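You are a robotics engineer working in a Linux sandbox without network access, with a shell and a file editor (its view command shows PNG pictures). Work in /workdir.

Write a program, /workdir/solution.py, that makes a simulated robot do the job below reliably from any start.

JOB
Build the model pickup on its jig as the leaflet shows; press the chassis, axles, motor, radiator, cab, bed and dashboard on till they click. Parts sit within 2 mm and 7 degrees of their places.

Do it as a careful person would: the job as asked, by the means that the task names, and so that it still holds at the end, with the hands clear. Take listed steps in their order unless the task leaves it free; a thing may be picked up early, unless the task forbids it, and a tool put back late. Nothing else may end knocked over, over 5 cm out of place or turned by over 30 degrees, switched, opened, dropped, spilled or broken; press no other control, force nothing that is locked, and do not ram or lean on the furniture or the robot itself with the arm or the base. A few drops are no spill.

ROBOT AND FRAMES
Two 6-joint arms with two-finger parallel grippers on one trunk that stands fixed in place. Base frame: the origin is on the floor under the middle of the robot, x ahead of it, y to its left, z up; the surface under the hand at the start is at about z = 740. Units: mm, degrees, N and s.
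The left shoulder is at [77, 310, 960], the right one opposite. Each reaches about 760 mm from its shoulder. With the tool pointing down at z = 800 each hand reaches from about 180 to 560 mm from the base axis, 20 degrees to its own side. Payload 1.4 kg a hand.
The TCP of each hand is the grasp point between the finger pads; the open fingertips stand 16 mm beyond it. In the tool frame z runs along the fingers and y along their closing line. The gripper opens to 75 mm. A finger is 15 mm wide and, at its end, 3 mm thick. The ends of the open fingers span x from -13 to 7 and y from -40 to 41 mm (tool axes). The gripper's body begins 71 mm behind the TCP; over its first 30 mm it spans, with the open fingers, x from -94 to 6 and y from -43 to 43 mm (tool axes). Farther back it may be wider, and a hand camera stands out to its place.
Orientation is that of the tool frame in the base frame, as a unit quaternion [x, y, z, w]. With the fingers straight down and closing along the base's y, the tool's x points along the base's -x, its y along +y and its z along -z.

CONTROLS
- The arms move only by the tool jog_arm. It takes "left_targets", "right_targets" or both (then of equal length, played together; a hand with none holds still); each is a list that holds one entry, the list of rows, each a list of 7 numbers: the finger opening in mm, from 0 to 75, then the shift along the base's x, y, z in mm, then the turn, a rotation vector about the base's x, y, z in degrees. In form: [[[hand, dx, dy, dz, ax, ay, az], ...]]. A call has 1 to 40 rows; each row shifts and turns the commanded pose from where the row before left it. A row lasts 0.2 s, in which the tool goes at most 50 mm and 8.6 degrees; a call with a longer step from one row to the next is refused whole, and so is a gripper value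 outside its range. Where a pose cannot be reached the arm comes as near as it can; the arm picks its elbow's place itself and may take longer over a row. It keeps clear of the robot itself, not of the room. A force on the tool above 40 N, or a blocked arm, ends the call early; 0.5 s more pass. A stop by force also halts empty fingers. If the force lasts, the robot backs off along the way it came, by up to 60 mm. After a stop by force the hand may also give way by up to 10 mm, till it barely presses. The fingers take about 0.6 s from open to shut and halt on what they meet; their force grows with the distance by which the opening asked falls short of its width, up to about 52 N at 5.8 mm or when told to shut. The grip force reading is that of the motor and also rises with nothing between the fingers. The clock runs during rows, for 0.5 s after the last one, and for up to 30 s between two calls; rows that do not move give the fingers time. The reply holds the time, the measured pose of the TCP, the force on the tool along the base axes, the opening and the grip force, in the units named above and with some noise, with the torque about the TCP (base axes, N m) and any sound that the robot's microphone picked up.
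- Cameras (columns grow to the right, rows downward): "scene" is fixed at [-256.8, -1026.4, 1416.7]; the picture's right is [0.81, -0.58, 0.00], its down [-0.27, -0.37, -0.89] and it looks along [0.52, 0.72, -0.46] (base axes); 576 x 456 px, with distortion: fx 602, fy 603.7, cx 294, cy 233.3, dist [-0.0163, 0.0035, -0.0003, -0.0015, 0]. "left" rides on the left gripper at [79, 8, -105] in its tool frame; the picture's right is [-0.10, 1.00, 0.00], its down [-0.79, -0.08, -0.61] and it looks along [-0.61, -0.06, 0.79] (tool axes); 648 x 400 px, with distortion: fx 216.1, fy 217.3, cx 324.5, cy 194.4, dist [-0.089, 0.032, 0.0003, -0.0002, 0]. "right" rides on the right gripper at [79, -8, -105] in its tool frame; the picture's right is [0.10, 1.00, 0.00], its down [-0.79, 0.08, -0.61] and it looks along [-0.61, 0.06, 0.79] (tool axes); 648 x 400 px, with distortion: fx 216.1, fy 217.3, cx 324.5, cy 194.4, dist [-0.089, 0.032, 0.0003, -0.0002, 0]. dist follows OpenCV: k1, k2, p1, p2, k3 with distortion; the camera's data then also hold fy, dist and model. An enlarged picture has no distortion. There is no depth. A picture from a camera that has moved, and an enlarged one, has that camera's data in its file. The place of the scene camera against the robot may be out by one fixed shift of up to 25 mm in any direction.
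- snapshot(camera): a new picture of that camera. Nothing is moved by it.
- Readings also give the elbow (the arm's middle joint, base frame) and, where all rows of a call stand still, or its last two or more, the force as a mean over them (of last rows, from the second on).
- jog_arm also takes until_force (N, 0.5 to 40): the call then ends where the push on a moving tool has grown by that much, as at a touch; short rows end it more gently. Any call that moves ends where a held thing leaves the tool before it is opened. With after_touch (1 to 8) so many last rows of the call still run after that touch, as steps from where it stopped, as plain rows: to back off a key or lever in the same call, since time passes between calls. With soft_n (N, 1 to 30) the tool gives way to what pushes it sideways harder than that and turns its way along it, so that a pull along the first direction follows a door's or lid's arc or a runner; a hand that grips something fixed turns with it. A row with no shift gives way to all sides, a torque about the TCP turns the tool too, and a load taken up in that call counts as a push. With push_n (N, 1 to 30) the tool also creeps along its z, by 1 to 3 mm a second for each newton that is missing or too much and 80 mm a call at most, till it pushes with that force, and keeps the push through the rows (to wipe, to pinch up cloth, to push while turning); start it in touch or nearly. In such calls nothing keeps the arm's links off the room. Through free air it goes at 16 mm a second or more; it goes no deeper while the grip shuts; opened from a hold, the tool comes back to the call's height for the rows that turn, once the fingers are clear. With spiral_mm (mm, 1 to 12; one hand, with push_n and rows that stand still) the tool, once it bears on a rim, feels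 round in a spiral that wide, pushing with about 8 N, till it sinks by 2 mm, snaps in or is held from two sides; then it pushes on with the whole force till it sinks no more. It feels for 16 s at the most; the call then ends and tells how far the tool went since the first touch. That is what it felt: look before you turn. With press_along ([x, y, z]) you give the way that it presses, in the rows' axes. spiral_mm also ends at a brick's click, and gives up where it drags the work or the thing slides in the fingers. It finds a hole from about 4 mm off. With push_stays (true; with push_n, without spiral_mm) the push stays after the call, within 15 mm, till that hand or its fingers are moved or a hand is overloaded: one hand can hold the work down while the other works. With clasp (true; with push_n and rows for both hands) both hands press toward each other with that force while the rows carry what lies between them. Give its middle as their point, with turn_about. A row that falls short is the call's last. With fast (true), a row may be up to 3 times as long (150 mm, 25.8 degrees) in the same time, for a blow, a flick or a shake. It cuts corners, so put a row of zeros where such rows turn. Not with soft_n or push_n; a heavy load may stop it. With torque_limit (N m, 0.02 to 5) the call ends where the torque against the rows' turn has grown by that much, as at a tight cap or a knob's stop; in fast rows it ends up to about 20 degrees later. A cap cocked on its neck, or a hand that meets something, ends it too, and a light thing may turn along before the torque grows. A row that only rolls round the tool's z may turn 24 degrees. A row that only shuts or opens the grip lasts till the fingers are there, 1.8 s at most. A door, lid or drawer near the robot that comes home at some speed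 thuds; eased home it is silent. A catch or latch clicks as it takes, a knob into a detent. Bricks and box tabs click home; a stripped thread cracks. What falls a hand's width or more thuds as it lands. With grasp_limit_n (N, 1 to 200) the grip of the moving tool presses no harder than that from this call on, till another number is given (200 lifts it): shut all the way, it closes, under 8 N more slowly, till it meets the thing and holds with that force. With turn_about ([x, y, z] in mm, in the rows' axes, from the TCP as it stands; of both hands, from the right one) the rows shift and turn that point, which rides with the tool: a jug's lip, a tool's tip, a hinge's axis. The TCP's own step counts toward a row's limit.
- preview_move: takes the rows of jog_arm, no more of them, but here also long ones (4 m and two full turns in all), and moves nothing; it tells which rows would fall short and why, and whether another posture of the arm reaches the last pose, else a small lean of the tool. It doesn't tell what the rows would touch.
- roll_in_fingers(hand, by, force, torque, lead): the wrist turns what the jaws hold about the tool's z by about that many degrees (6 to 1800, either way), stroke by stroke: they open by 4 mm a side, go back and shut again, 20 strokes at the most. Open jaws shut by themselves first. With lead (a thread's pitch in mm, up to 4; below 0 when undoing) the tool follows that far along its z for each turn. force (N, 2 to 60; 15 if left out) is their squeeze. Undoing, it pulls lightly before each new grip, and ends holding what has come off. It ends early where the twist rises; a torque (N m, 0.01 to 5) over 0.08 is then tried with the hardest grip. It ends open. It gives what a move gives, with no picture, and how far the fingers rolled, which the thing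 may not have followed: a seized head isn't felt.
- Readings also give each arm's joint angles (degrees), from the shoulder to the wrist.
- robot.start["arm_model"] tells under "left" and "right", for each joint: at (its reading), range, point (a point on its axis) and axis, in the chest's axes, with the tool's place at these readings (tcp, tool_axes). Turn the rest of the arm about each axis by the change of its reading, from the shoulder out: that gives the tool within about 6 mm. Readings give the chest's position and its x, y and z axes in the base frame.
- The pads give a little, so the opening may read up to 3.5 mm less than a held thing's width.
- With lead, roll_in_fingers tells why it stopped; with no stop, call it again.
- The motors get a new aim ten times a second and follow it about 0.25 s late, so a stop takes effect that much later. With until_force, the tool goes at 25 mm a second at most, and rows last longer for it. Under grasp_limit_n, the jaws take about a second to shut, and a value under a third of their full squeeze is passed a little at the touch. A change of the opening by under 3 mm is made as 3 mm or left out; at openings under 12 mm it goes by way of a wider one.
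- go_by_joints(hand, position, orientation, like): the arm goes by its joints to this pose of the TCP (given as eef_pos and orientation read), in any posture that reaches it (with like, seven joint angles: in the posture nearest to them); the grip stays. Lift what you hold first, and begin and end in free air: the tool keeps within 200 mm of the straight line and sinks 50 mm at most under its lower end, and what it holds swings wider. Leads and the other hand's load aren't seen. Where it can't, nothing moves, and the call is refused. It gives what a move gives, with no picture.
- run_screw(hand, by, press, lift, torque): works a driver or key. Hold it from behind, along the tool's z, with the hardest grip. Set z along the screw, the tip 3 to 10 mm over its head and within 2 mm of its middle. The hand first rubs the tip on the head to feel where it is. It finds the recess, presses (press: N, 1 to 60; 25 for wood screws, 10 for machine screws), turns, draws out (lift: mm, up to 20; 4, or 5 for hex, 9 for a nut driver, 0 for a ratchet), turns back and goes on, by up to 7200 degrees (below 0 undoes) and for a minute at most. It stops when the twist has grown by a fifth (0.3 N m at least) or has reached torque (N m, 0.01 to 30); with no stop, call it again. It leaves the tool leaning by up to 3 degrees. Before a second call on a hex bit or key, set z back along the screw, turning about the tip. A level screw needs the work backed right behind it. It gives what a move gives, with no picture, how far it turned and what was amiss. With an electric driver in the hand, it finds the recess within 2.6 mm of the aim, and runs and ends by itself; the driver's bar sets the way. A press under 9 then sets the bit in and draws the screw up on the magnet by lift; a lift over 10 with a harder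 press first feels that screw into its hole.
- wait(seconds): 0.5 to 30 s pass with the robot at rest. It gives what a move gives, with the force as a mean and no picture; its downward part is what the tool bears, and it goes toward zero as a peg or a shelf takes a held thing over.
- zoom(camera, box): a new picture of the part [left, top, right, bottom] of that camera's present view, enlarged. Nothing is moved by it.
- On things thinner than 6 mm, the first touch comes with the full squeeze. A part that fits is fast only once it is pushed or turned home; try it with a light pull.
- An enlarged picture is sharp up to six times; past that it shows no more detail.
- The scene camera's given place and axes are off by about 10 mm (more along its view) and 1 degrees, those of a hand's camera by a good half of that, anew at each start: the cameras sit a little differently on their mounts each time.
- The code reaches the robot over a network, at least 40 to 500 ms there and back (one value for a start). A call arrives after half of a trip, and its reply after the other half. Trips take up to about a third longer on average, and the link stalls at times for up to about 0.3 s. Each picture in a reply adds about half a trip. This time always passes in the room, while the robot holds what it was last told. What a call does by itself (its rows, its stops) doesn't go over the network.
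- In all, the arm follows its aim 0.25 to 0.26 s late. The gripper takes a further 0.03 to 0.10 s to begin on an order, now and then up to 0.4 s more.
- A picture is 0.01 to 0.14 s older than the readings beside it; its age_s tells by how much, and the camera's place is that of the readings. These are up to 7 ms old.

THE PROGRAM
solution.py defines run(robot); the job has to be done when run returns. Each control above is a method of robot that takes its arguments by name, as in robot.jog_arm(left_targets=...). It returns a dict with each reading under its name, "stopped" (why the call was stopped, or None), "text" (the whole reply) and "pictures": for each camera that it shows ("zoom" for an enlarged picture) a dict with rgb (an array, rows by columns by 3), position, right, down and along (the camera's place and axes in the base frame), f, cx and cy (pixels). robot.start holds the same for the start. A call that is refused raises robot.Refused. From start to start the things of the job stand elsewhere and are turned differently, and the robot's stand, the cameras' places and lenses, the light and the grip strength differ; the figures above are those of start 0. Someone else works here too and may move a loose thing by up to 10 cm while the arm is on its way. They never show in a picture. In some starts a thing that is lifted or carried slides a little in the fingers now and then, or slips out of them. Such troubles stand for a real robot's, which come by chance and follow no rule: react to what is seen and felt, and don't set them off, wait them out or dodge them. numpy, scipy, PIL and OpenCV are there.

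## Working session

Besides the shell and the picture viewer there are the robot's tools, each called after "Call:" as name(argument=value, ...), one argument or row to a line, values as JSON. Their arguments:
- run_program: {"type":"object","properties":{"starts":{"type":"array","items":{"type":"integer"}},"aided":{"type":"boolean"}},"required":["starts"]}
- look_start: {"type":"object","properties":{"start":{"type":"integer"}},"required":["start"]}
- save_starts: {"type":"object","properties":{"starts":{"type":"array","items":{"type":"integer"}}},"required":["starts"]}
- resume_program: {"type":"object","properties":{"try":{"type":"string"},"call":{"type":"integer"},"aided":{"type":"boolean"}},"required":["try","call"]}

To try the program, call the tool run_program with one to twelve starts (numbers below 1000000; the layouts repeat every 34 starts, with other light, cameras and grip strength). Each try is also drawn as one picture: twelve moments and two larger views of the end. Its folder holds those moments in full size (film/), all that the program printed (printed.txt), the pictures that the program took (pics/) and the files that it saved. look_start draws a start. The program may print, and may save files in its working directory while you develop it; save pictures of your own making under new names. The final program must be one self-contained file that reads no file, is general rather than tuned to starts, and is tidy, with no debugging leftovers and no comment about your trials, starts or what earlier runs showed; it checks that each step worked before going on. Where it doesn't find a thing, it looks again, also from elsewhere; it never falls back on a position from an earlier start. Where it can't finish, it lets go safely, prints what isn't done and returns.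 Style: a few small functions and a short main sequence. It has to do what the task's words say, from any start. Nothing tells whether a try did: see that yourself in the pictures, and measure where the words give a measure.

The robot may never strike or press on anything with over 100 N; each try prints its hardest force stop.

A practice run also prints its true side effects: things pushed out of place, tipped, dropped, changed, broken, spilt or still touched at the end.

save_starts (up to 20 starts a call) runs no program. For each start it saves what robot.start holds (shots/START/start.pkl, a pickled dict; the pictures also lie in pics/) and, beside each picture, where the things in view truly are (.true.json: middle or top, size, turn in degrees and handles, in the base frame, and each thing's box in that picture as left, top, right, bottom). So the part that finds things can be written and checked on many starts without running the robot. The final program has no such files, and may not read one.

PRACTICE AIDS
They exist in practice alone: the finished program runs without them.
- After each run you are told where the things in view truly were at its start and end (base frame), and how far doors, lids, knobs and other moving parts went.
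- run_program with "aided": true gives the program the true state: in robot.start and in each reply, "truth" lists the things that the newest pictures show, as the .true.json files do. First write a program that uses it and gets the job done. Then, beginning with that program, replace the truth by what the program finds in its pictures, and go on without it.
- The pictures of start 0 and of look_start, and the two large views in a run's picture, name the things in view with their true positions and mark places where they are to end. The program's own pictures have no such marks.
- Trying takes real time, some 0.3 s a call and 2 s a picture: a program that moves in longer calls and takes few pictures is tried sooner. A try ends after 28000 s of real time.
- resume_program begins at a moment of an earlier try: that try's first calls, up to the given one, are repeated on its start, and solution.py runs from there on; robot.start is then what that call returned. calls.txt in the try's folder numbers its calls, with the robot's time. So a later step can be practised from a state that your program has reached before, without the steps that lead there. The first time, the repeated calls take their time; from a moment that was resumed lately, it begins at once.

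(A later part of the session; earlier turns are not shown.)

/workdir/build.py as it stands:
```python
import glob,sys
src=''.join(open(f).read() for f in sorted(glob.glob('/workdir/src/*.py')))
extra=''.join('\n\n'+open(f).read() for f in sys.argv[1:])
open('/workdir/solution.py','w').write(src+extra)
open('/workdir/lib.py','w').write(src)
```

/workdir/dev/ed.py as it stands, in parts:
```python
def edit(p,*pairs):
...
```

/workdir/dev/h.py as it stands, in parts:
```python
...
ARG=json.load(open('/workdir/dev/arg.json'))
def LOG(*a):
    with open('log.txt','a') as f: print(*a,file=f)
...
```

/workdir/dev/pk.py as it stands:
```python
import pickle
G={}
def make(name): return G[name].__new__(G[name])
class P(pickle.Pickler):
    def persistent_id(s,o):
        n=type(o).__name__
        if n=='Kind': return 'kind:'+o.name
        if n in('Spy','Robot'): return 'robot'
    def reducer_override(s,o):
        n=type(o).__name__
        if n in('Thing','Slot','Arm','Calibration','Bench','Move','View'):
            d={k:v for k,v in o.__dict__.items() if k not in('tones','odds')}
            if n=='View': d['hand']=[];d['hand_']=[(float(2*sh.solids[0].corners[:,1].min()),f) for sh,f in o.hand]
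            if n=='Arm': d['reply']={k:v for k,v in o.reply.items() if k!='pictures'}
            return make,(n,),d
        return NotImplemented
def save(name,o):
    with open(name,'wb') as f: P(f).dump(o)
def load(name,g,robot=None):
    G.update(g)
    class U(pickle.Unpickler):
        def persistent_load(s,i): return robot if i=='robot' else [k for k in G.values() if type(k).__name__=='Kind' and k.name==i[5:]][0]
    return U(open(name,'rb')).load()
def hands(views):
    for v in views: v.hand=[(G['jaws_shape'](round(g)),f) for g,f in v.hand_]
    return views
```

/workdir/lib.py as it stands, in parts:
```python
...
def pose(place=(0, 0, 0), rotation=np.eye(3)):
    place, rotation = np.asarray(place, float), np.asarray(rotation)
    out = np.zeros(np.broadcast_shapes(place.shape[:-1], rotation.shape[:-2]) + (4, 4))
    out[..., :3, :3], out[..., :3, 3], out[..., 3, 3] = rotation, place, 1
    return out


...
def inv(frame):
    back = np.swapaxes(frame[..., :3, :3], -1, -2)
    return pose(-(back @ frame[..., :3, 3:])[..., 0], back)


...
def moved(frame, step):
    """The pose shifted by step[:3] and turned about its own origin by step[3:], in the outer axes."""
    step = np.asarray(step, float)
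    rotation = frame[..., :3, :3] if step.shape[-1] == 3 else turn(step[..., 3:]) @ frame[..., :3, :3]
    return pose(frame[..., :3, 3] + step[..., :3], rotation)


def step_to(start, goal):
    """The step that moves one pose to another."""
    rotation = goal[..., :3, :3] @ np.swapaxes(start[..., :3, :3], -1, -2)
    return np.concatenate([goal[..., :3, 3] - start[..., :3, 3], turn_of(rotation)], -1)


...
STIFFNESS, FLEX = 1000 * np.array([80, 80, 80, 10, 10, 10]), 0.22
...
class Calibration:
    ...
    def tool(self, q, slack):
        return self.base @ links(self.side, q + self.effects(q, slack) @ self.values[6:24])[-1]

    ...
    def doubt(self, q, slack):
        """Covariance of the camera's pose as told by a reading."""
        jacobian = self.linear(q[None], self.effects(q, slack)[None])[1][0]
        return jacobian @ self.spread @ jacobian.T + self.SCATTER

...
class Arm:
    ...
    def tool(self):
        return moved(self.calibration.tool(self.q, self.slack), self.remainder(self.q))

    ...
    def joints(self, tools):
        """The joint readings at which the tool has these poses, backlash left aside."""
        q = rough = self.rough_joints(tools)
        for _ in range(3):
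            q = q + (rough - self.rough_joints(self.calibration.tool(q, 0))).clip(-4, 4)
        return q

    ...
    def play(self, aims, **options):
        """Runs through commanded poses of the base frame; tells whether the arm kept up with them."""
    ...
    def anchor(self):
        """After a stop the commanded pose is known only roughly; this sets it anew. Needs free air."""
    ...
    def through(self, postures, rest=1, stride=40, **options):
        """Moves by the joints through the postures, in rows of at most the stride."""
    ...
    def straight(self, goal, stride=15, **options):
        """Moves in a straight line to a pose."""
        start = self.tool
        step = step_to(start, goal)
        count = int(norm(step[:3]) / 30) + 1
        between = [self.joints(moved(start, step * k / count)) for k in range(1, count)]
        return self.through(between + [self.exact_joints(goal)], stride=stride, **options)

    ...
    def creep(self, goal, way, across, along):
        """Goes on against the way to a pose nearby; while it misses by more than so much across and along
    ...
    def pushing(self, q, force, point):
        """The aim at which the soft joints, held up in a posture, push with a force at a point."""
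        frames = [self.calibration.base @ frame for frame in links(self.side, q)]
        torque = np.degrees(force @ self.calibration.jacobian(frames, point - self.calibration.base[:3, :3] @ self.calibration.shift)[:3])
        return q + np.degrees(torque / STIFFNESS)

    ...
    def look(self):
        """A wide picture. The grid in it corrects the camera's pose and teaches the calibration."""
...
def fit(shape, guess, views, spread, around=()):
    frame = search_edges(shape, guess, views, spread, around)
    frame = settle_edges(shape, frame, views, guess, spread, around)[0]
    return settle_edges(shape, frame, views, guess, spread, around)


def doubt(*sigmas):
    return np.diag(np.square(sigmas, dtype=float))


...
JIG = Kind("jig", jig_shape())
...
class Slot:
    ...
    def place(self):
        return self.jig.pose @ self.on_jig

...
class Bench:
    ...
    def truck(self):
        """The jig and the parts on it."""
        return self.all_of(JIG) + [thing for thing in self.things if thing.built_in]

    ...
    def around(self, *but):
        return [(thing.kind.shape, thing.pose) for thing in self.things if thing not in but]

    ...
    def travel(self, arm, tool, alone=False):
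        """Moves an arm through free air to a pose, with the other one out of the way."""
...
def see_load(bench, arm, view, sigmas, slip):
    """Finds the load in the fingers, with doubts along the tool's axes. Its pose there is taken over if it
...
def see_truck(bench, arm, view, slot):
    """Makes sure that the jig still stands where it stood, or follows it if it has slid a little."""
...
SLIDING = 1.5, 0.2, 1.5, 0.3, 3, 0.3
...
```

View /tmp/m.jpg

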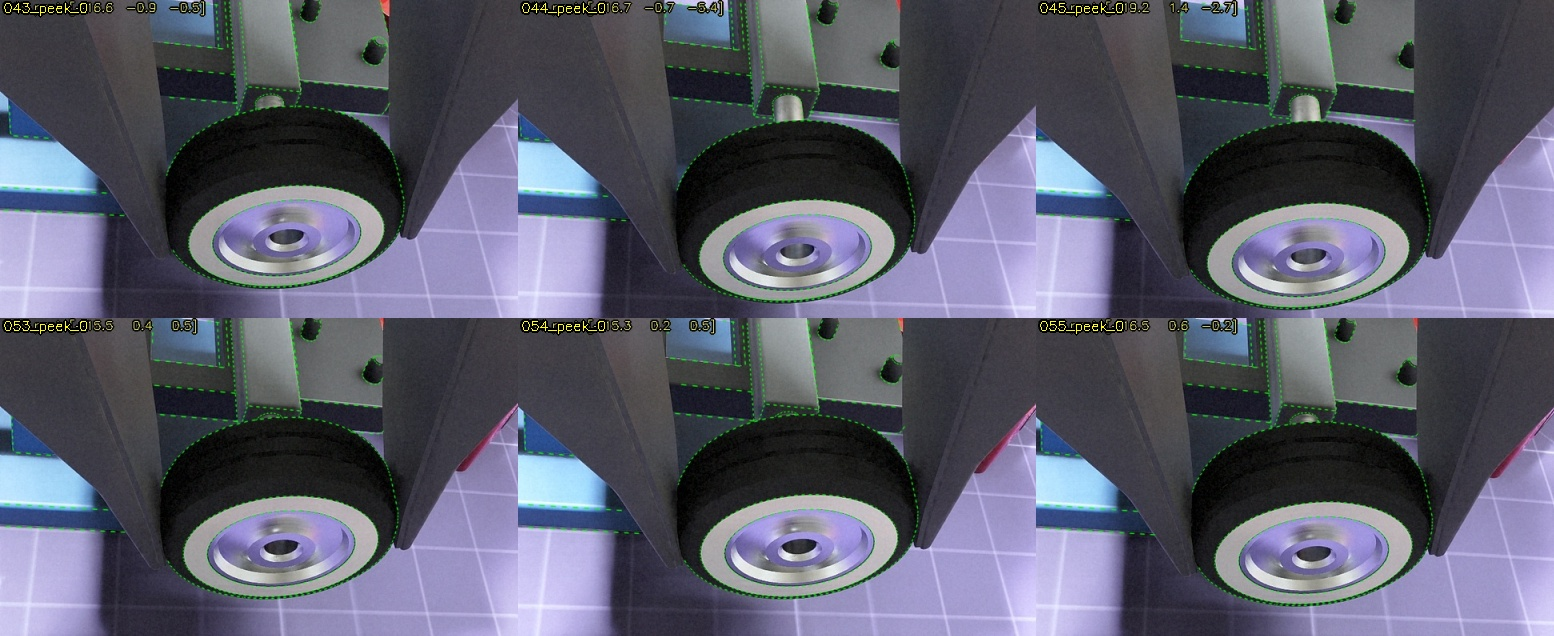

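```bash
cd /workdir && cat > dev/w.py <<'EOF'

RNG=np.random.default_rng(1)
def trial(arm,slot,target,off,mode):
    def tool_at(h,d=0): return moved(target,h*slot.way+d)@inv(arm.held)
    u=np.cross(slot.way,Z);v=Z;a=RNG.uniform(0,2*np.pi);d=off*(np.cos(a)*u+np.sin(a)*v)
    arm.straight(tool_at(slot.depth+6,d),stride=5);arm.look()
    arm.creep(tool_at(slot.depth+2.5,d),slot.way,0.55,1.5)
    start,lead=arm.tool,arm.lead;out=[]
    def where(tag,F=0):
        s=step_to(target,arm.tool@arm.held)[:3];h=s@slot.way+FLEX*F;out.append('%s %.1f(%.1f,%.1f)'%(tag,h,s@u,s@v));return h
    h0=where('at')
    def go(h,F,offsets=(0*u,),stride=4,rest=1):
        ps=[arm.pushing(arm.joints(moved(start,-(h0-h+FLEX*F)*slot.way+o))+lead,-F*slot.way,target[:3,3]) for o in offsets]
        arm.through(ps,stride=stride,rest=rest)
    def circle(r,turns=1,n=8): return [r*min(1,k/2,(n*turns+3-k)/2)*(np.cos(k*2*np.pi/n)*u+np.sin(k*2*np.pi/n)*v) for k in range(1,n*turns+4)]
    hh=slot.depth-1.5
    go(hh,0,stride=2);h=where('pos')
    for F,r in mode:
        if F=='spiral':
            arm.play([arm.aim]*2,push_n=r,spiral_mm=3,press_along=(inv(arm.calibration.base)[:3,:3]@-slot.way).round(3).tolist());h=where('spiral',r);LOG(arm.reply['text'][-400:]);break
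        go(hh,F,circle(r) if r else (0*u,));h=where('F%.1fr%.1f'%(F,r),F)
        if h<slot.depth-3.5: break
    LOG('  T off%.1f'%off,'IN ' if h<slot.depth-3.5 else 'OUT',' | '.join(out))
    lead=0;go(h,0,stride=10);arm.straight(tool_at(slot.depth+16),stride=6);arm.anchor()
def mount(bench,slot,move):
    arm,part,turned=move.arm,move.part,inv(slot.place)@move.target
    bench.travel(arm,moved(move.target,(slot.depth+16)*slot.way)@inv(arm.held))
    for mode in ARG['modes']:
        LOG('MODE',mode)
        for k,off in enumerate(ARG['offs']):
            if k%3==0:
                view=arm.look();see_load(bench,arm,view,SLIDING,0);see_truck(bench,arm,view,slot)
            trial(arm,slot,slot.place@turned,off,mode)
    raise SystemExit
EOF
cat > dev/arg.json <<'EOF'
{"state":"030_start11/s0409.pkl","last":5,"offs":[0,0,0,0.7,0.7,0.7,1.4,1.4,1.4],
"modes":[[[1,0],[2,0],[3.5,0],[5,0],[5,2.5]],[[0.7,1.5],[1.5,2.5],[3,2.5],[3,4]]]}
EOF
python build.py dev/h.py dev/w.py
```

```text
(no output)
```

Call:
resume_program(
  try="030_start11",
  call=409,
)

```text
start 11: the program ran to its end; ended at 899 s after 268 calls; force stops 0; side effects: tr wheel0 is still touched; picture: runs/032_start11/film.png
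truly, at the start (base frame, mm): chrome truck bumper middle [282.0, 311.0, 754.0], turned 118.0 degrees; whitewall wheel middle [384.0, 311.0, 773.0], turned -90.0 degrees; whitewall wheel middle [430.0, 311.0, 773.0], turned -90.0 degrees; chrome truck bumper middle [302.0, 177.0, 754.0], turned -106.0 degrees; whitewall wheel middle [476.0, 311.0, 773.0], turned -90.0 degrees; whitewall wheel middle [522.0, 311.0, 773.0], turned -90.0 degrees; tan bucket seat middle [249.0, -246.0, 763.0], turned -165.0 degrees; tan bucket seat middle [521.0, 39.0, 763.0], turned -59.0 degrees; chrome windshield middle [398.0, -224.0, 761.0], turned -111.0 degrees; chrome roll bar middle [254.0, -293.0, 769.0], turned 125.0 degrees; white fuel tank middle [319.0, -311.0, 760.0], turned 2.0 degrees; black chassis middle [323.0, 10.0, 754.0], turned -90.0 degrees; gray axle middle [372.0, -28.0, 751.0], turned -176.0 degrees; gray axle middle [472.0, 175.0, 751.0], turned 14.0 degrees; yellow truck motor middle [383.0, 205.0, 765.0], turned -90.0 degrees; chrome radiator shell middle [264.0, 28.0, 753.0], turned -141.0 degrees
truly, at the end (base frame, mm): chrome truck bumper middle [282.0, 311.0, 754.0], turned 118.0 degrees; whitewall wheel middle [384.0, -75.0, 795.0], turned -89.0 degrees; whitewall wheel middle [412.0, 107.0, 793.0], turned -89.0 degrees; chrome truck bumper middle [302.0, 177.0, 754.0], turned -106.0 degrees; whitewall wheel middle [496.0, 108.0, 793.0], turned -89.0 degrees; whitewall wheel middle [516.0, 311.0, 773.0], turned -90.0 degrees; tan bucket seat middle [249.0, -246.0, 763.0], turned -165.0 degrees; tan bucket seat middle [521.0, 39.0, 763.0], turned -59.0 degrees; chrome windshield middle [398.0, -224.0, 761.0], turned -111.0 degrees; chrome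 roll bar middle [254.0, -293.0, 769.0], turned 125.0 degrees; white fuel tank middle [319.0, -311.0, 760.0], turned 2.0 degrees; black chassis middle [455.0, 10.0, 786.0], turned -89.0 degrees; gray axle middle [456.0, -78.0, 793.0], turned 91.0 degrees; gray axle middle [454.0, 108.0, 793.0], turned 91.0 degrees; yellow truck motor middle [383.0, 205.0, 765.0], turned -90.0 degrees; chrome radiator shell middle [264.0, 28.0, 753.0], turned -141.0 degrees
```

```bash
cd /workdir && grep -E "MODE|  T |!!" runs/032_start11/log.txt | cut -c1-250
```

```text
MODE [[1, 0], [2, 0], [3.5, 0], [5, 0], [5, 2.5]]
  T off0.0 IN  at 18.1(0.1,-0.2) | pos 15.4(-0.2,0.7) | F1.0r0.0 14.7(-0.1,0.8) | F2.0r0.0 6.5(-0.1,0.8)
  T off0.0 OUT at 19.2(-0.4,-0.2) | pos 16.9(-1.4,0.5) | F1.0r0.0 16.1(-0.6,-1.7) | F2.0r0.0 15.9(-0.6,-2.0) | F3.5r0.0 15.4(-0.2,-2.1) | F5.0r0.0 15.1(-0.1,-2.4) | F5.0r2.5 14.9(-0.1,-2.5)
  T off0.0 IN  at 19.0(0.1,-0.1) | pos 16.4(-0.9,-0.1) | F1.0r0.0 15.1(-0.3,0.2) | F2.0r0.0 11.0(0.2,0.7)
  T off0.7 OUT at 19.3(1.2,-1.6) | pos 16.2(0.6,-0.9) | F1.0r0.0 16.0(0.9,-1.5) | F2.0r0.0 15.6(1.2,-2.1) | F3.5r0.0 15.2(1.1,-3.2) | F5.0r0.0 14.7(1.3,-3.2) | F5.0r2.5 14.5(1.3,-3.4)
  T off0.7 OUT at 19.3(-0.6,0.9) | pos 16.7(-2.2,-0.0) | F1.0r0.0 15.9(-1.8,-1.6) | F2.0r0.0 15.6(-1.6,-1.6) | F3.5r0.0 15.0(-1.3,-1.6) | F5.0r0.0 14.8(-1.2,-2.5) | F5.0r2.5 14.5(-1.1,-3.0)
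  T off0.7 OUT at 18.8(-0.8,1.1) | pos 16.0(-2.8,0.3) | F1.0r0.0 15.5(-2.4,0.3) | F2.0r0.0 15.3(-2.3,-0.0) | F3.5r0.0 14.7(-1.6,-0.8) | F5.0r0.0 14.4(-1.7,-1.6) | F5.0r2.5 14.2(-1.6,-1.7)
  T off1.4 OUT at 19.1(0.7,-2.0) | pos 16.8(1.1,-2.3) | F1.0r0.0 16.4(1.5,-4.0) | F2.0r0.0 16.0(1.8,-3.6) | F3.5r0.0 15.5(1.9,-3.6) | F5.0r0.0 14.9(1.9,-3.4) | F5.0r2.5 14.7(2.0,-4.2)
  T off1.4 OUT at 18.6(-0.9,0.3) | pos 16.8(-2.0,0.6) | F1.0r0.0 16.3(-1.5,-0.1) | F2.0r0.0 16.0(-1.0,-3.1) | F3.5r0.0 15.4(-0.7,-1.7) | F5.0r0.0 14.9(-0.4,-1.8) | F5.0r2.5 14.7(-0.4,-1.8)
  T off1.4 OUT at 18.4(-1.2,-0.7) | pos 16.5(-2.5,-0.7) | F1.0r0.0 16.1(-1.9,-2.3) | F2.0r0.0 15.7(-1.5,-2.2) | F3.5r0.0 15.0(-1.3,-2.8) | F5.0r0.0 14.8(-1.3,-2.5) | F5.0r2.5 14.4(-1.4,-3.1)
MODE [[0.7, 1.5], [1.5, 2.5], [3, 2.5], [3, 4]]
  T off0.0 IN  at 18.1(-0.4,0.1) | pos 16.9(0.3,-0.6) | F0.7r1.5 15.9(0.4,0.6) | F1.5r2.5 8.8(0.3,0.7)
  T off0.0 IN  at 17.9(0.4,0.1) | pos 16.2(-0.7,0.7) | F0.7r1.5 16.8(0.1,-2.8) | F1.5r2.5 16.5(1.2,-1.2) | F3.0r2.5 15.9(1.6,-3.1) | F3.0r4.0 1.2(0.6,1.6)
  T off0.0 OUT at 18.4(-0.2,-0.2) | pos 16.9(-1.2,-0.2) | F0.7r1.5 16.6(-0.3,-2.6) | F1.5r2.5 16.5(0.6,-5.3) | F3.0r2.5 15.9(1.0,-3.6) | F3.0r4.0 15.8(1.5,-3.7)
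  T off0.7 IN  at 18.0(-1.2,1.4) | pos 16.5(-0.9,0.7) | F0.7r1.5 14.6(0.4,0.7) | F1.5r2.5 8.5(-0.4,1.3)
  T off0.7 OUT at 18.6(-0.3,-0.4) | pos 16.8(0.8,-1.3) | F0.7r1.5 16.5(1.3,-4.6) | F1.5r2.5 16.2(2.0,-4.2) | F3.0r2.5 15.5(2.3,-4.2) | F3.0r4.0 15.4(2.5,-3.9)
  T off0.7 IN  at 18.0(-0.2,1.1) | pos 16.2(-1.3,0.9) | F0.7r1.5 16.2(0.2,-2.3) | F1.5r2.5 10.7(0.4,0.8)
  T off1.4 OUT at 20.0(-1.6,0.9) | pos 16.5(-1.5,1.3) | F0.7r1.5 16.4(-0.7,-3.2) | F1.5r2.5 15.8(-0.2,-2.1) | F3.0r2.5 15.4(-0.1,-2.2) | F3.0r4.0 15.2(-0.1,-2.3)
  T off1.4 IN  at 17.2(1.0,1.2) | pos 15.8(-0.1,1.3) | F0.7r1.5 11.6(-0.3,1.0)
  T off1.4 IN  at 18.8(-0.9,1.0) | pos 16.7(-2.4,1.9) | F0.7r1.5 15.9(-1.0,-0.2) | F1.5r2.5 9.1(-0.4,1.7)
```

```bash
cd /workdir && python - <<'EOF'
import sys;sys.path.insert(0,'dev')
from ed import edit
edit('dev/w.py',(("    for F,r in mode:","    LOG('  T off"),"""    F,gain,n,r=mode;c=0*u
    for k in range(n):
        s=step_to(target,arm.tool@arm.held)[:3];want=0.5*v+r*(k>2)*(np.cos(2.4*k)*u+np.sin(2.4*k)*v)
        e=want-s;e-=slot.way*(e@slot.way);c=c+gain*e*(k>0)
        go(hh,F,(c,));h=where('',F)
        if h<slot.depth-3.5: break
"""))
EOF
sed -n 18,30p dev/w.py
cat > dev/arg.json <<'EOF'
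{"state":"030_start11/s0409.pkl","last":5,"offs":[0,0,0,0.7,0.7,0.7,1.4,1.4,1.4],
"modes":[[2,0.8,10,0.5],[3,1,10,0.5]]}
EOF
python build.py dev/h.py dev/w.py; cat dev/ed.py
```

```text
    F,gain,n,r=mode;c=0*u
    for k in range(n):
        s=step_to(target,arm.tool@arm.held)[:3];want=0.5*v+r*(k>2)*(np.cos(2.4*k)*u+np.sin(2.4*k)*v)
        e=want-s;e-=slot.way*(e@slot.way);c=c+gain*e*(k>0)
        go(hh,F,(c,));h=where('',F)
        if h<slot.depth-3.5: break
    LOG('  T off%.1f'%off,'IN ' if h<slot.depth-3.5 else 'OUT',' | '.join(out))
    lead=0;go(h,0,stride=10);arm.straight(tool_at(slot.depth+16),stride=6);arm.anchor()
def mount(bench,slot,move):
    arm,part,turned=move.arm,move.part,inv(slot.place)@move.target
    bench.travel(arm,moved(move.target,(slot.depth+16)*slot.way)@inv(arm.held))
    for mode in ARG['modes']:
        LOG('MODE',mode)
def edit(p,*pairs):
    p='/workdir/'+p;s=open(p).read()
    for a,b in pairs:
        if isinstance(a,tuple):
            i=s.index(a[0]);j=s.index(a[1],i) if a[1] else len(s);s=s[:i]+b+s[j:]
        else:
            assert s.count(a)==1,(p,a,s.count(a));s=s.replace(a,b)
    open(p,'w').write(s)
```

Call:
resume_program(
  try="030_start11",
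  call=409,
)

```text
start 11: the program ran to its end; ended at 889 s after 323 calls; force stops 0; side effects: tr wheel0 is still touched; picture: runs/033_start11/film.png
truly, at the start (base frame, mm): chrome truck bumper middle [282.0, 311.0, 754.0], turned 118.0 degrees; whitewall wheel middle [384.0, 311.0, 773.0], turned -90.0 degrees; whitewall wheel middle [430.0, 311.0, 773.0], turned -90.0 degrees; chrome truck bumper middle [302.0, 177.0, 754.0], turned -106.0 degrees; whitewall wheel middle [476.0, 311.0, 773.0], turned -90.0 degrees; whitewall wheel middle [522.0, 311.0, 773.0], turned -90.0 degrees; tan bucket seat middle [249.0, -246.0, 763.0], turned -165.0 degrees; tan bucket seat middle [521.0, 39.0, 763.0], turned -59.0 degrees; chrome windshield middle [398.0, -224.0, 761.0], turned -111.0 degrees; chrome roll bar middle [254.0, -293.0, 769.0], turned 125.0 degrees; white fuel tank middle [319.0, -311.0, 760.0], turned 2.0 degrees; black chassis middle [323.0, 10.0, 754.0], turned -90.0 degrees; gray axle middle [372.0, -28.0, 751.0], turned -176.0 degrees; gray axle middle [472.0, 175.0, 751.0], turned 14.0 degrees; yellow truck motor middle [383.0, 205.0, 765.0], turned -90.0 degrees; chrome radiator shell middle [264.0, 28.0, 753.0], turned -141.0 degrees
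truly, at the end (base frame, mm): chrome truck bumper middle [282.0, 311.0, 754.0], turned 118.0 degrees; whitewall wheel middle [382.0, -77.0, 791.0], turned -90.0 degrees; whitewall wheel middle [412.0, 108.0, 793.0], turned -89.0 degrees; chrome truck bumper middle [302.0, 177.0, 754.0], turned -106.0 degrees; whitewall wheel middle [496.0, 109.0, 793.0], turned -89.0 degrees; whitewall wheel middle [516.0, 311.0, 773.0], turned -90.0 degrees; tan bucket seat middle [249.0, -246.0, 763.0], turned -165.0 degrees; tan bucket seat middle [521.0, 39.0, 763.0], turned -59.0 degrees; chrome windshield middle [398.0, -224.0, 761.0], turned -111.0 degrees; chrome roll bar middle [254.0, -293.0, 769.0], turned 125.0 degrees; white fuel tank middle [319.0, -311.0, 760.0], turned 2.0 degrees; black chassis middle [455.0, 10.0, 786.0], turned -89.0 degrees; gray axle middle [456.0, -78.0, 793.0], turned 91.0 degrees; gray axle middle [454.0, 108.0, 793.0], turned 91.0 degrees; yellow truck motor middle [383.0, 205.0, 765.0], turned -90.0 degrees; chrome radiator shell middle [264.0, 28.0, 753.0], turned -141.0 degrees
```

```bash
cd /workdir && grep -E "MODE|  T |!!" $(ls -d runs/* | tail -1)/log.txt | cut -c1-270
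```

```text
MODE [2, 0.8, 10, 0.5]
  T off0.0 IN  at 18.2(0.1,0.6) | pos 16.5(-0.9,-1.4) |  16.2(-0.6,-2.3) |  16.2(-0.5,-2.5) |  16.2(-0.5,-2.3) |  16.1(-0.2,-2.1) |  15.8(0.6,-0.3) |  15.8(0.6,-0.1) |  15.5(0.6,0.6) |  12.2(-0.1,1.9)
  T off0.0 OUT at 18.0(-0.1,-0.0) | pos 16.5(-1.2,-0.6) |  16.0(-0.9,-0.7) |  15.9(-0.8,-0.7) |  15.8(-0.6,-0.7) |  15.9(-0.5,-0.7) |  15.7(-0.5,-0.4) |  15.8(-0.4,-0.6) |  15.7(-0.3,-0.7) |  15.7(-0.3,-0.6) |  15.7(-0.2,-0.3) |  15.7(-0.2,0.1)
  T off0.0 IN  at 18.0(-0.8,0.6) | pos 15.9(-0.2,-0.4) |  15.2(-0.4,-2.2) |  15.1(0.2,-2.7) |  15.1(0.5,-1.8) |  15.1(0.5,-0.8) |  15.0(0.4,-0.1) |  14.9(0.3,0.1) |  14.9(0.3,0.1) |  13.3(1.0,1.9) |  9.5(0.3,1.0)
  T off0.7 IN  at 18.4(0.7,-0.5) | pos 16.2(-0.2,-0.4) |  15.4(0.2,-1.6) |  15.3(0.2,-1.4) |  15.3(0.3,-1.4) |  15.5(0.4,-0.7) |  15.6(0.4,-0.6) |  15.4(0.5,0.0) |  14.1(-0.1,1.2) |  8.5(-0.3,1.8)
  T off0.7 IN  at 18.5(0.0,0.3) | pos 15.9(-0.7,0.6) |  14.2(0.2,0.5) |  14.1(0.2,0.5) |  14.0(0.3,0.6) |  11.6(0.0,1.1)
  T off0.7 IN  at 17.5(-1.1,0.5) | pos 16.4(-1.6,-0.3) |  15.2(-1.7,-2.1) |  15.3(-1.4,-2.4) |  15.5(-0.9,-1.9) |  15.3(-0.3,-0.6) |  15.2(-0.2,-0.4) |  15.0(0.2,0.2) |  14.8(0.3,0.3) |  14.1(-0.1,0.6) |  13.0(0.5,1.9) |  9.5(0.3,2.1)
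  T off1.4 IN  at 18.1(0.3,-0.9) | pos 16.4(0.4,-0.0) |  14.9(0.7,-0.0) |  8.2(-0.0,0.5)
  T off1.4 IN  at 17.8(-1.2,1.1) | pos 16.8(-1.7,0.4) |  16.2(-1.1,-2.0) |  16.0(-1.0,-1.8) |  16.0(-0.8,-1.8) |  16.1(-0.6,-1.5) |  16.1(-0.6,-1.0) |  10.1(0.7,1.9)
  T off1.4 IN  at 18.4(-1.6,0.4) | pos 17.1(-2.5,0.1) |  16.3(-2.1,-0.9) |  16.3(-2.0,-0.8) |  16.0(-0.9,-1.3) |  16.0(-0.9,-1.2) |  15.8(-0.4,-0.9) |  15.8(-0.3,-0.8) |  16.2(0.5,0.0) |  8.8(0.9,2.5)
MODE [3, 1, 10, 0.5]
  T off0.0 IN  at 18.5(0.3,-0.2) | pos 16.7(-1.1,-0.7) |  15.8(-0.1,-3.6) |  15.6(-0.2,-1.3) |  15.6(-0.2,-0.2) |  15.5(0.0,-0.1) |  15.4(-0.0,-0.1) |  2.7(0.3,1.7)
  T off0.0 IN  at 18.2(-0.3,0.2) | pos 16.5(-1.0,-0.6) |  15.4(-0.3,-1.2) |  15.4(-0.1,-1.7) |  15.3(-0.1,-1.1) |  15.3(0.2,-0.8) |  15.5(0.1,-0.1) |  15.5(0.1,0.1) |  4.9(0.6,1.9)
  T off0.0 IN  at 18.7(0.0,0.5) | pos 17.1(-1.1,0.2) |  15.6(-0.4,-1.2) |  15.6(-0.4,-1.0) |  15.3(-0.1,-0.3) |  15.2(0.2,-0.2) |  13.8(0.6,1.0) |  4.7(-0.1,1.3)
  T off0.7 IN  at 18.1(-0.5,0.5) | pos 16.5(-0.8,0.5) |  15.5(-0.3,0.3) |  15.5(-0.3,0.3) |  15.4(-0.3,0.4) |  15.2(-0.2,0.4) |  15.3(-0.1,0.4) |  15.2(-0.1,0.5) |  14.4(0.3,0.7) |  5.4(0.2,1.7)
  T off0.7 IN  at 18.6(-0.1,-0.4) | pos 15.9(-1.2,-0.2) |  15.0(-0.6,-2.1) |  15.0(-0.6,-1.7) |  15.0(-0.4,-1.4) |  14.7(-0.1,-1.1) |  14.8(-0.1,-0.3) |  14.8(0.3,-0.0) |  11.3(0.8,2.2)
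  T off0.7 IN  at 18.1(-0.9,2.4) | pos 16.1(-1.2,0.8) |  14.9(-0.8,-1.3) |  14.7(-0.6,-1.2) |  14.6(-0.5,-1.2) |  14.6(-0.4,-1.0) |  14.6(-0.2,0.2) |  14.6(-0.2,0.2) |  14.5(-0.1,0.6) |  14.6(-0.1,0.8) |  1.2(0.9,0.8)
  T off1.4 IN  at 18.1(-1.5,0.1) | pos 16.9(-1.8,-1.2) |  15.7(-0.8,-1.3) |  15.7(-0.9,-2.1) |  15.9(-0.4,-1.9) |  15.7(-0.4,-1.7) |  15.7(-0.4,-1.3) |  11.9(1.1,1.0)
  T off1.4 IN  at 17.9(1.1,1.1) | pos 16.6(0.4,0.9) |  1.2(0.5,1.2)
  T off1.4 IN  at 18.8(-1.6,0.8) | pos 16.8(-2.9,1.4) |  15.5(-2.3,-0.7) |  15.6(-1.9,-1.3) |  15.3(-1.5,-1.2) |  15.3(-0.1,-0.5) |  15.2(-0.0,-0.3) |  15.3(0.0,-0.1) |  15.2(0.1,0.4) |  15.2(0.1,0.4) |  15.2(0.1,0.5) |  12.1(1.3,2.1)
```

```bash
cd /workdir && python -c "
import json,glob
f=glob.glob('shots/11/pics/*scene.true.json')[0];d=json.load(open(f));print(str(d)[:700])"; cat src/04_parts.py | sed -n 1,75p; ls runs/030_start11/o | head -60 | tr '\n' ' '
```

```text
{'time_s': 0.0, 'things': [{'name': 'chrome truck bumper', 'centre': [282.0, 311.0, 754.0], 'size': [15.0, 66.0, 16.0], 'yaw': 118.0, 'tilt': 0, 'foot_top_z': [746.0, 762.0], 'box': [202, 233, 226, 247]}, {'name': 'whitewall wheel', 'centre': [384.0, 311.0, 773.0], 'size': [46.0, 46.0, 16.0], 'yaw': -90.0, 'tilt': 90, 'foot_top_z': [749.0, 797.0], 'box': [254, 214, 266, 234]}, {'name': 'whitewall wheel', 'centre': [430.0, 311.0, 773.0], 'size': [46.0, 46.0, 16.0], 'yaw': -90.0, 'tilt': 90, 'foot_top_z': [749.0, 797.0], 'box': [273, 213, 286, 232]}, {'name': 'chrome truck bumper', 'centre': [302.0, 177.0, 754.0], 'size': [15.0, 66.0, 16.0], 'yaw': -106.0, 'tilt': 0, 'foot_top_z': [746.0, 762.


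# ---------------------------------------------------------------- the kit (x ahead, y left, z up from the foot)

def jig_shape():
    return Shape(box((-99.6, 99.6), (-34.8, 34.8), (0, 10), BLUE), box((33.5, 56.9), (-19.8, 19.8), (10, 32.1), BLUE),
                 box((-56.9, -33.2), (-19.8, 19.8), (10, 32.1), BLUE), pegs(32.1, GREY, (45.2, 0, 2.8), (-44.8, 0, 2.1)),
                 prism([(74, 13), (74, -13), (94.2, 0)], 2, (10, 10.15), WHITE))


def chassis_shape():
    bars = [(-93.8, -81), (-63.2, -28.4), (2, 13.7), (29.4, 65), (74.4, 103.8)]
    studs = [(x, side * y, 2.4) for x, y in ((117, 12), (-117, 12), (98.1, 16), (-88, 16)) for side in (1, -1)]
    keys = [(81.1, 10, 2.9), (81.1, -10, 2), (59, 0, 2.9), (35, 0, 2), (7.9, 0, 2.9), (-34.1, 0, 2), (-56.5, 0, 2.9), (-102, 0, 2)]
    return Shape(prism(rounded((-123, -97.8), (-21.8, 21.8), (3, 0)), 2, (0, 10), BLACK),
                 prism(rounded((110.3, 123), (-21.8, 21.8), (0, 3)), 2, (0, 10), BLACK),
                 *(box((-97.8, 110.3), ys, (0, 10), BLACK) for ys in ((-21.8, -14.2), (14.2, 21.8))),
                 *(box(xs, (-14.2, 14.2), (0, 10), BLACK) for xs in bars), pegs(10, BLACK, *studs, *keys),
                 prism([(88, 8), (88, -8), (103.7, 0)], 2, (10, 10.15), WHITE))


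def axle_shape():
    return Shape(box((-5.9, 5.9), (-33.7, 33.7), (0, 9.8), GREY),
                 *(lathe((0, 0, 5.2), way, [(33.7, 3), (48.1, 3), (50.1, 1.7)], CHROME) for way in (Y, -Y)))


def wheel_shape():
    tyre = [(-8, 19.5), (-6.6, 22), (-4.1, 23), (4.1, 23), (6.6, 22), (8, 19.5)]
    return Shape(lathe((0, 0, 0), Y, tyre, BLACK, 32), lathe((0, 0, 0), Y, [(-8.1, 18.5), (8.1, 18.5)], WHITE, 32),
                 lathe((0, 0, 0), Y, [(-8.2, 14.1), (8.2, 14.1)], CHROME, 32))


def motor_shape():
    block = [(side * y, z) for y, z in ((11.8, 8.9), (17.1, 15), (17.1, 24.1), (5.9, 27.2)) for side in (1, -1)]
    covers = [cushion((-18.9, 18.9), (-4.2, 4.2), (0, 3.7), 1.2, spin(0, -side * 26, (0, side * 12.5, 25.5)), CHROME) for side in (1, -1)]
    pipes = [tube([(x, side * 16, 20.5), (x - 0.3, side * 18.5, 18.9), (x - 0.6, side * 19.8, 16.5), (x - 3.2, side * 20.1, 8.2)], 1.8, CHROME)
             for x in np.arange(-1.5, 2) * 9 + 1.7 for side in (1, -1)]
    return Shape(box((-21.8, 21.8), (-11.6, 11.6), (0, 8.9), YELLOW), prism(block, 0, (-20.8, 20.8), YELLOW), *covers, *pipes,
                 lathe((0, 0, 0), Z, [(32.3, 10), (36.4, 10), (38, 1)], CHROME, 24))


def radiator_shape():
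    outline = [(side * y, z) for y, z in ((17.8, 8.2), (17.8, 30.9), (16.1, 35.3), (10.1, 38.5), (4, 40.3), (0, 40.8)) for side in (1, -1)]
    lamps = [lathe((0, side * 22.5, 27), X, [(-2.9, 2), (2, 4.5), (6.9, 5)], CHROME, 16) for side in (1, -1)]
    return Shape(box((-6.7, 6.7), (-17.7, 17.7), (0, 8.2), CHROME), prism(outline, 0, (-4.5, 4.6), CHROME), *lamps,
                 box((4.6, 4.75), (-14.5, 14.5), (10, 36), BLACK))


def cab_shape():
    return Shape(prism(rounded((14.8, 32.9), (-30, 30), (0, 4)), 2, (0, 28), RED),
                 prism(rounded((-32.9, -30.2), (-30, 30), (2.9, 0)), 2, (0, 28), RED),
                 *(box((-30.2, 14.8), ys, (0, 28), RED) for ys in ((-30, -26.9), (26.9, 30))),
                 box((-30.2, 14.8), (-26.9, 26.9), (0, 9.2), BLACK), pegs(28, RED, (24, 18, 2.8), (24, -18, 2)),
                 pegs(9.2, RED, *((x, y, r) for x, r in ((-9.6, 2.2), (-20.6, 1.7)) for y in (13.5, -13.5))))


def seat_shape():
    return Shape(cushion((-11.9, 11.9), (-10.8, 10.8), (0, 12.5), 1.5, pose(), TAN),
                 cushion((-3.4, 3.4), (-11.1, 11.1), (0, 24.1), 2.2, spin(1, -5.5, (-8.3, 0, 11)), TAN))


def dashboard_shape():
    rim = [(0, 7 * np.cos(a), 7 * np.sin(a)) for a in np.radians(np.arange(0, 361, 22.5))]
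    return Shape(prism(rounded((-8.8, 8.8), (-28.6, 28.6), 2.2), 2, (0, 10), RED), pegs(10, RED, (0.2, 18, 1.9), (0.2, -18, 2)),
                 tube(apply(spin(1, 14.8, (-15.5, 13, 9)), rim), 1.1, BLACK), tube([(-8.8, 13, 5), (-15.5, 13, 9)], 1.2, BLACK))


def windshield_shape():
    return Shape(box((-5.8, 5.8), (-26.6, 26.6), (0, 7.6), CHROME), tube(arch(24.8, 7.6, 29.6, 3.8), 1.5, CHROME),
                 box((-0.5, 0.5), (-23.5, 23.5), (7.6, 27.5), GLASS))


def bed_shape():
    return Shape(prism(rounded((27, 29.9), (-28, 28), (0, 2)), 2, (0, 26), RED),
                 prism(rounded((-29.9, -27), (-28, 28), (2, 0)), 2, (0, 26), RED),
020_inspect_wheel.pkl 020_inspect_wheel_0.jpg 020_inspect_wheel_1.jpg 021_pick_wheel.pkl 021_pick_wheel_0.jpg 022_see_load_wheel.pkl 022_see_load_wheel_0.jpg 023_see_load_wheel.pkl 023_see_load_wheel_0.jpg 024_see_truck_jig.pkl 024_see_truck_jig_0.jpg 025_see_truck_jig.pkl 025_see_truck_jig_0.jpg 026_height_in_wheel.pkl 026_height_in_wheel_0.jpg 027_inspect_wheel.pkl 027_inspect_wheel_0.jpg 027_inspect_wheel_1.jpg 028_pick_wheel.pkl 028_pick_wheel_0.jpg 029_see_load_wheel.pkl 029_see_load_wheel_0.jpg 030_see_load_wheel.pkl 030_see_load_wheel_0.jpg 031_see_truck_jig.pkl 031_see_truck_jig_0.jpg 032_see_load_wheel.pkl 032_see_load_wheel_0.jpg 033_see_truck_jig.pkl 033_see_truck_jig_0.jpg 034_see_truck_jig.pkl 034_see_truck_jig_0.jpg 035_height_in_wheel.pkl 035_height_in_wheel_0.jpg 036_inspect_wheel.pkl 036_inspect_wheel_0.jpg 036_inspect_wheel_1.jpg 037_pick_wheel.pkl 037_pick_wheel_0.jpg 038_see_load_wheel.pkl 038_see_load_wheel_0.jpg 039_see_load_wheel.pkl 039_see_load_wheel_0.jpg 040_see_truck_jig.pkl 040_see_truck_jig_0.jpg 041_see_load_wheel.pkl 041_see_load_wheel_0.jpg 042_see_truck_jig.pkl 042_see_truck_jig_0.jpg 043_see_load_wheel.pkl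 043_see_load_wheel_0.jpg 044_see_truck_jig.pkl 044_see_truck_jig_0.jpg 045_see_load_wheel.pkl 045_see_load_wheel_0.jpg 046_see_truck_jig.pkl 046_see_truck_jig_0.jpg 047_see_load_wheel.pkl 047_see_load_wheel_0.jpg 048_inspect_wheel.pkl 
```

```bash
cd /workdir && cat src/06_fitting.py; cat dev/pk.py
```

```text
# ---------------------------------------------------------------- fitting shapes to pictures

def tones(view):
    """The picture on a scale on which an edge is about as strong in a shadow as in the light."""
    if not hasattr(view, "tones"):
        view.tones = np.log(cv2.GaussianBlur(view.rgb.astype(np.float32), (0, 0), 0.8) + 25)
    return view.tones


def unhidden(points, eye, around):
    """Which world points are not hidden from an eye by the (shape, pose) pairs around."""
    seen = np.ones(len(points), bool)
    for shape, frame in around:
        back, tried = inv(frame), np.flatnonzero(seen)
        seen[tried] = ~shape.hides(apply(back, points[tried]), apply(back, eye))
    return seen


def in_sight(view, points, around):
    seen = view.inside(view.pixels(points), 3)
    seen[seen] = unhidden(points[seen], view.camera[:3, 3], [*around, *view.hand])
    return seen


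class Group:
    """Shapes that are fixed to each other, each with its pose in the group; it can be fitted like a shape."""

    def __init__(self, members):
        self.members = members
        self.outline = np.vstack([apply(frame, shape.outline) for shape, frame in members])
        self.middle = (self.outline.min(0) + self.outline.max(0)) / 2
        self.radius = norm(self.outline - self.middle, axis=1).max()

    def seen_edges(self, eye):
        found = []
        for k, (shape, frame) in enumerate(self.members):
            edges = shape.seen_edges(apply(inv(frame), eye))
            edges = np.c_[apply(frame, edges[:, :3]), edges[:, 3], edges[:, 4:7] @ frame[:3, :3].T]
            found.append(edges[unhidden(edges[:, :3], eye, self.members[:k] + self.members[k + 1:])])
        return np.vstack(found)


def edge_profiles(shape, frame, view, around, reach, step, most):
    """For the shape's edge points in a view: their weights, how a step of its pose moves them across their
    edges, and how clear an edge the picture has at each offset across them (offsets in mm at the shape)."""
    edges = shape.seen_edges(apply(inv(frame), view.camera[:3, 3]))
    edges = edges[view.inside(view.pixels(apply(frame, edges[:, :3])))]
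    edges = edges[::len(edges) // most + 1]
    points = apply(frame, edges[:, :3])
    seen = in_sight(view, points, around)
    edges, points = edges[seen], points[seen]
    if len(points) < 3:
        return np.zeros(0), np.zeros((0, 6)), np.zeros((0, 2 * round(reach / step) + 1), np.float32)
    along, ways = edges[:, 4:7] @ frame[:3, :3].T, unit(points - view.camera[:3, 3])
    across = unit(np.cross(along, ways))
    pixels = view.pixels(points)
    per_across, per_along = view.pixels(points + across) - pixels, view.pixels(points + np.cross(ways, across)) - pixels
    scale = np.median(norm(per_across, axis=1))
    offsets = np.arange(-round(reach / step) - 1, round(reach / step) + 2) * step
    image = tones(view) if step * scale < 1.5 else cv2.GaussianBlur(tones(view), (0, 0), 0.5 * step * scale)
    line = pixels[:, None] + per_across[:, None] * offsets[:, None]
    lanes = [sample(image, line + per_along[:, None] * k * max(0.5, 1.5 / scale)) for k in (-1, 0, 1)]
    slope = norm(sum(lane[:, 2:] - lane[:, :-2] for lane in lanes), axis=2) / 6 * max(1, 1 / (step * scale))
    wobble = norm((lanes[0] - lanes[2])[:, 1:-1], axis=2) / 3
    floor = cv2.blur(slope, (2 * round(max(0.8, 5 / scale) / step) + 1, 1))
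    clear = np.maximum(slope - 0.8 * floor - 0.5 * wobble, 0) * view.inside(line[:, 1:-1])
    weight = np.minimum(edges[:, 3], 1.5) * norm(np.cross(along, ways), axis=1)
    lever = points - apply(frame, shape.middle)
    return weight, np.c_[across, np.radians(np.cross(lever, across))], clear / (clear + 0.04)


def gather_profiles(shape, frame, views, around, reach, step, most):
    return map(np.concatenate, zip(*(edge_profiles(shape, frame, view, around, reach, step, most) for view in views)))


def stepped(shape, frame, step):
    """The pose after a step about the shape's middle."""
    return moved(frame @ pose(shape.middle), step) @ pose(-shape.middle)


def search_edges(shape, frame, views, spread, around):
    """The pose within the spread (a covariance) at which the shape's edges best meet those of the pictures."""
    sigma = np.sqrt(np.diag(spread))
    reach = min(2.5 * np.hypot(sigma[:3].max(), np.radians(sigma[3:].max()) * shape.radius), 12) + 0.5
    step = max(reach / 30, 0.15)
    weight, jacobian, clear = gather_profiles(shape, frame, views, around, reach, step, 500 // len(views) + 60)
    if len(weight) < 10:
        return frame
    rng, root = np.random.default_rng(0), np.linalg.cholesky(spread)
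    start = np.arange(len(weight)) * (clear.shape[1] + 2)
    best = np.zeros((1, 6))
    for width, count in ((1, 1500), (0.35, 700), (0.15, 500), (0.06, 400)):
        blurred = cv2.GaussianBlur(cv2.dilate(clear, np.ones((1, 2 * round(width * reach / step / 14) + 1))), (0, 0),
                                   0.5 + width * reach / step / 20, sigmaY=1e-3)
        table = np.pad(blurred - blurred.mean(1, keepdims=True), ((0, 0), (1, 1))).ravel()
        tries = np.r_[best, best[rng.integers(len(best), size=count)] + width * rng.normal(size=(count, 6))]
        offsets = np.rint((tries @ (jacobian @ root / step).T).clip(-clear.shape[1] // 2, clear.shape[1] // 2 + 1)).astype(int)
        score = table[offsets + start + clear.shape[1] // 2 + 1] @ weight / weight.sum() - 0.002 * (tries ** 2).sum(1)
        best = tries[np.argsort(-score)[:12]]
    return stepped(shape, frame, root @ best[0])


def settle_edges(shape, frame, views, guess, spread, around):
    """Least squares on the nearest edges. Gives the pose, its covariance and the share of the edges that
    were found, which is not a number if too few of them are in sight."""
    scale = max(view.focal[0] / norm(view.camera[:3, 3] - frame[:3, 3]) for view in views)
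    step, prior = max(0.1, 0.5 / scale), np.linalg.inv(spread)
    weight, jacobian, clear = gather_profiles(shape, frame, views, around, 14 * step, step, 500)
    if weight.sum() < 25:
        return frame, spread, np.nan
    offsets, change = np.arange(-14, 15) * step, np.zeros(6)
    off_guess = step_to(guess @ pose(shape.middle), frame @ pose(shape.middle))
    for width in np.array([5, 5, 4, 4, 3, 3, 2.5, 2.5, 2.5, 2.5]) * step:
        near = clear ** 2 * np.exp(-0.5 * ((offsets - (jacobian @ change)[:, None]) / width) ** 2)
        found, trust = near @ offsets / (near.sum(1) + 1e-9), weight * near.max(1) / (4 * step) ** 2
        information = jacobian.T @ (jacobian * trust[:, None]) + prior
        change = np.linalg.solve(information, jacobian.T @ (trust * found) - prior @ off_guess)
    return stepped(shape, frame, change), np.linalg.inv(information), weight @ np.sqrt(near.max(1)) / weight.sum()


def fit(shape, guess, views, spread, around=()):
    frame = search_edges(shape, guess, views, spread, around)
    frame = settle_edges(shape, frame, views, guess, spread, around)[0]
    return settle_edges(shape, frame, views, guess, spread, around)


def doubt(*sigmas):
    return np.diag(np.square(sigmas, dtype=float))
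import pickle
G={}
def make(name): return G[name].__new__(G[name])
class P(pickle.Pickler):
    def persistent_id(s,o):
        n=type(o).__name__
        if n=='Kind': return 'kind:'+o.name
        if n in('Spy','Robot'): return 'robot'
    def reducer_override(s,o):
        n=type(o).__name__
        if n in('Thing','Slot','Arm','Calibration','Bench','Move','View'):
            d={k:v for k,v in o.__dict__.items() if k not in('tones','odds')}
            if n=='View': d['hand']=[];d['hand_']=[(float(2*sh.solids[0].corners[:,1].min()),f) for sh,f in o.hand]
            if n=='Arm': d['reply']={k:v for k,v in o.reply.items() if k!='pictures'}
            return make,(n,),d
        return NotImplemented
def save(name,o):
    with open(name,'wb') as f: P(f).dump(o)
def load(name,g,robot=None):
    G.update(g)
    class U(pickle.Unpickler):
        def persistent_load(s,i): return robot if i=='robot' else [k for k in G.values() if type(k).__name__=='Kind' and k.name==i[5:]][0]
    return U(open(name,'rb')).load()
def hands(views):
    for v in views: v.hand=[(G['jaws_shape'](round(g)),f) for g,f in v.hand_]
    return views
```

```bash
cd /workdir && python build.py && cat > /tmp/a.py <<'EOF'
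import sys;sys.path[:0]=['/workdir','/workdir/dev']
import lib,pk
from lib import *
np.set_printoptions(precision=2,suppress=True,linewidth=200)
b,slots,_,_=pk.load('runs/030_start11/s0409.pkl',vars(lib))
V=[]
for n in ('024_see_truck_jig','031_see_truck_jig','034_see_truck_jig','040_see_truck_jig','042_see_truck_jig'):
    v,f,k=pk.load('runs/030_start11/o/%s.pkl'%n,vars(lib));V+=pk.hands(v);print(v[0].camera[:3,3])
for s in slots[:3]:
    fr,sp,q=fit(s.kind.shape,s.part.pose,V,doubt(1,1,1,1,1,1),b.around(s.part));print(s.kind.name,step_to(s.part.pose,fr),np.sqrt(np.diag(sp))[:3],q)
fr,sp,q=fit(JIG.shape,b.truck[0].pose,V,doubt(1,1,1,1,1,1),b.around(b.truck[0]));print(step_to(b.truck[0].pose,fr),np.sqrt(np.diag(sp))[:3],q,b.truck[0].pose[:3,3])
EOF
export OMP_NUM_THREADS=1 OPENBLAS_NUM_THREADS=1; python /tmp/a.py
```

```text
[ 62.07 105.06 172.19]
[190.16 104.8  160.29]
[149.8  106.56 188.49]
[ 60.48 -46.82 172.46]
[ 61.82 -46.37 166.57]
chassis [-0.29  0.1   0.43  0.11 -0.36  0.28] [0.08 0.03 0.09] 0.7972191238062915
axle [-0.88  0.19  0.74  0.04  0.7  -0.26] [0.4  0.04 0.52] 0.8021995716818457
axle [ 0.52 -0.12 -0.38  0.8  -0.17  0.09] [0.63 0.24 0.61] 0.7419033087489412
[-0.38  0.09  0.39  0.46 -0.    0.38] [0.29 0.55 0.46] 0.5634057027053762 [215.74   0.41  -0.19]
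```

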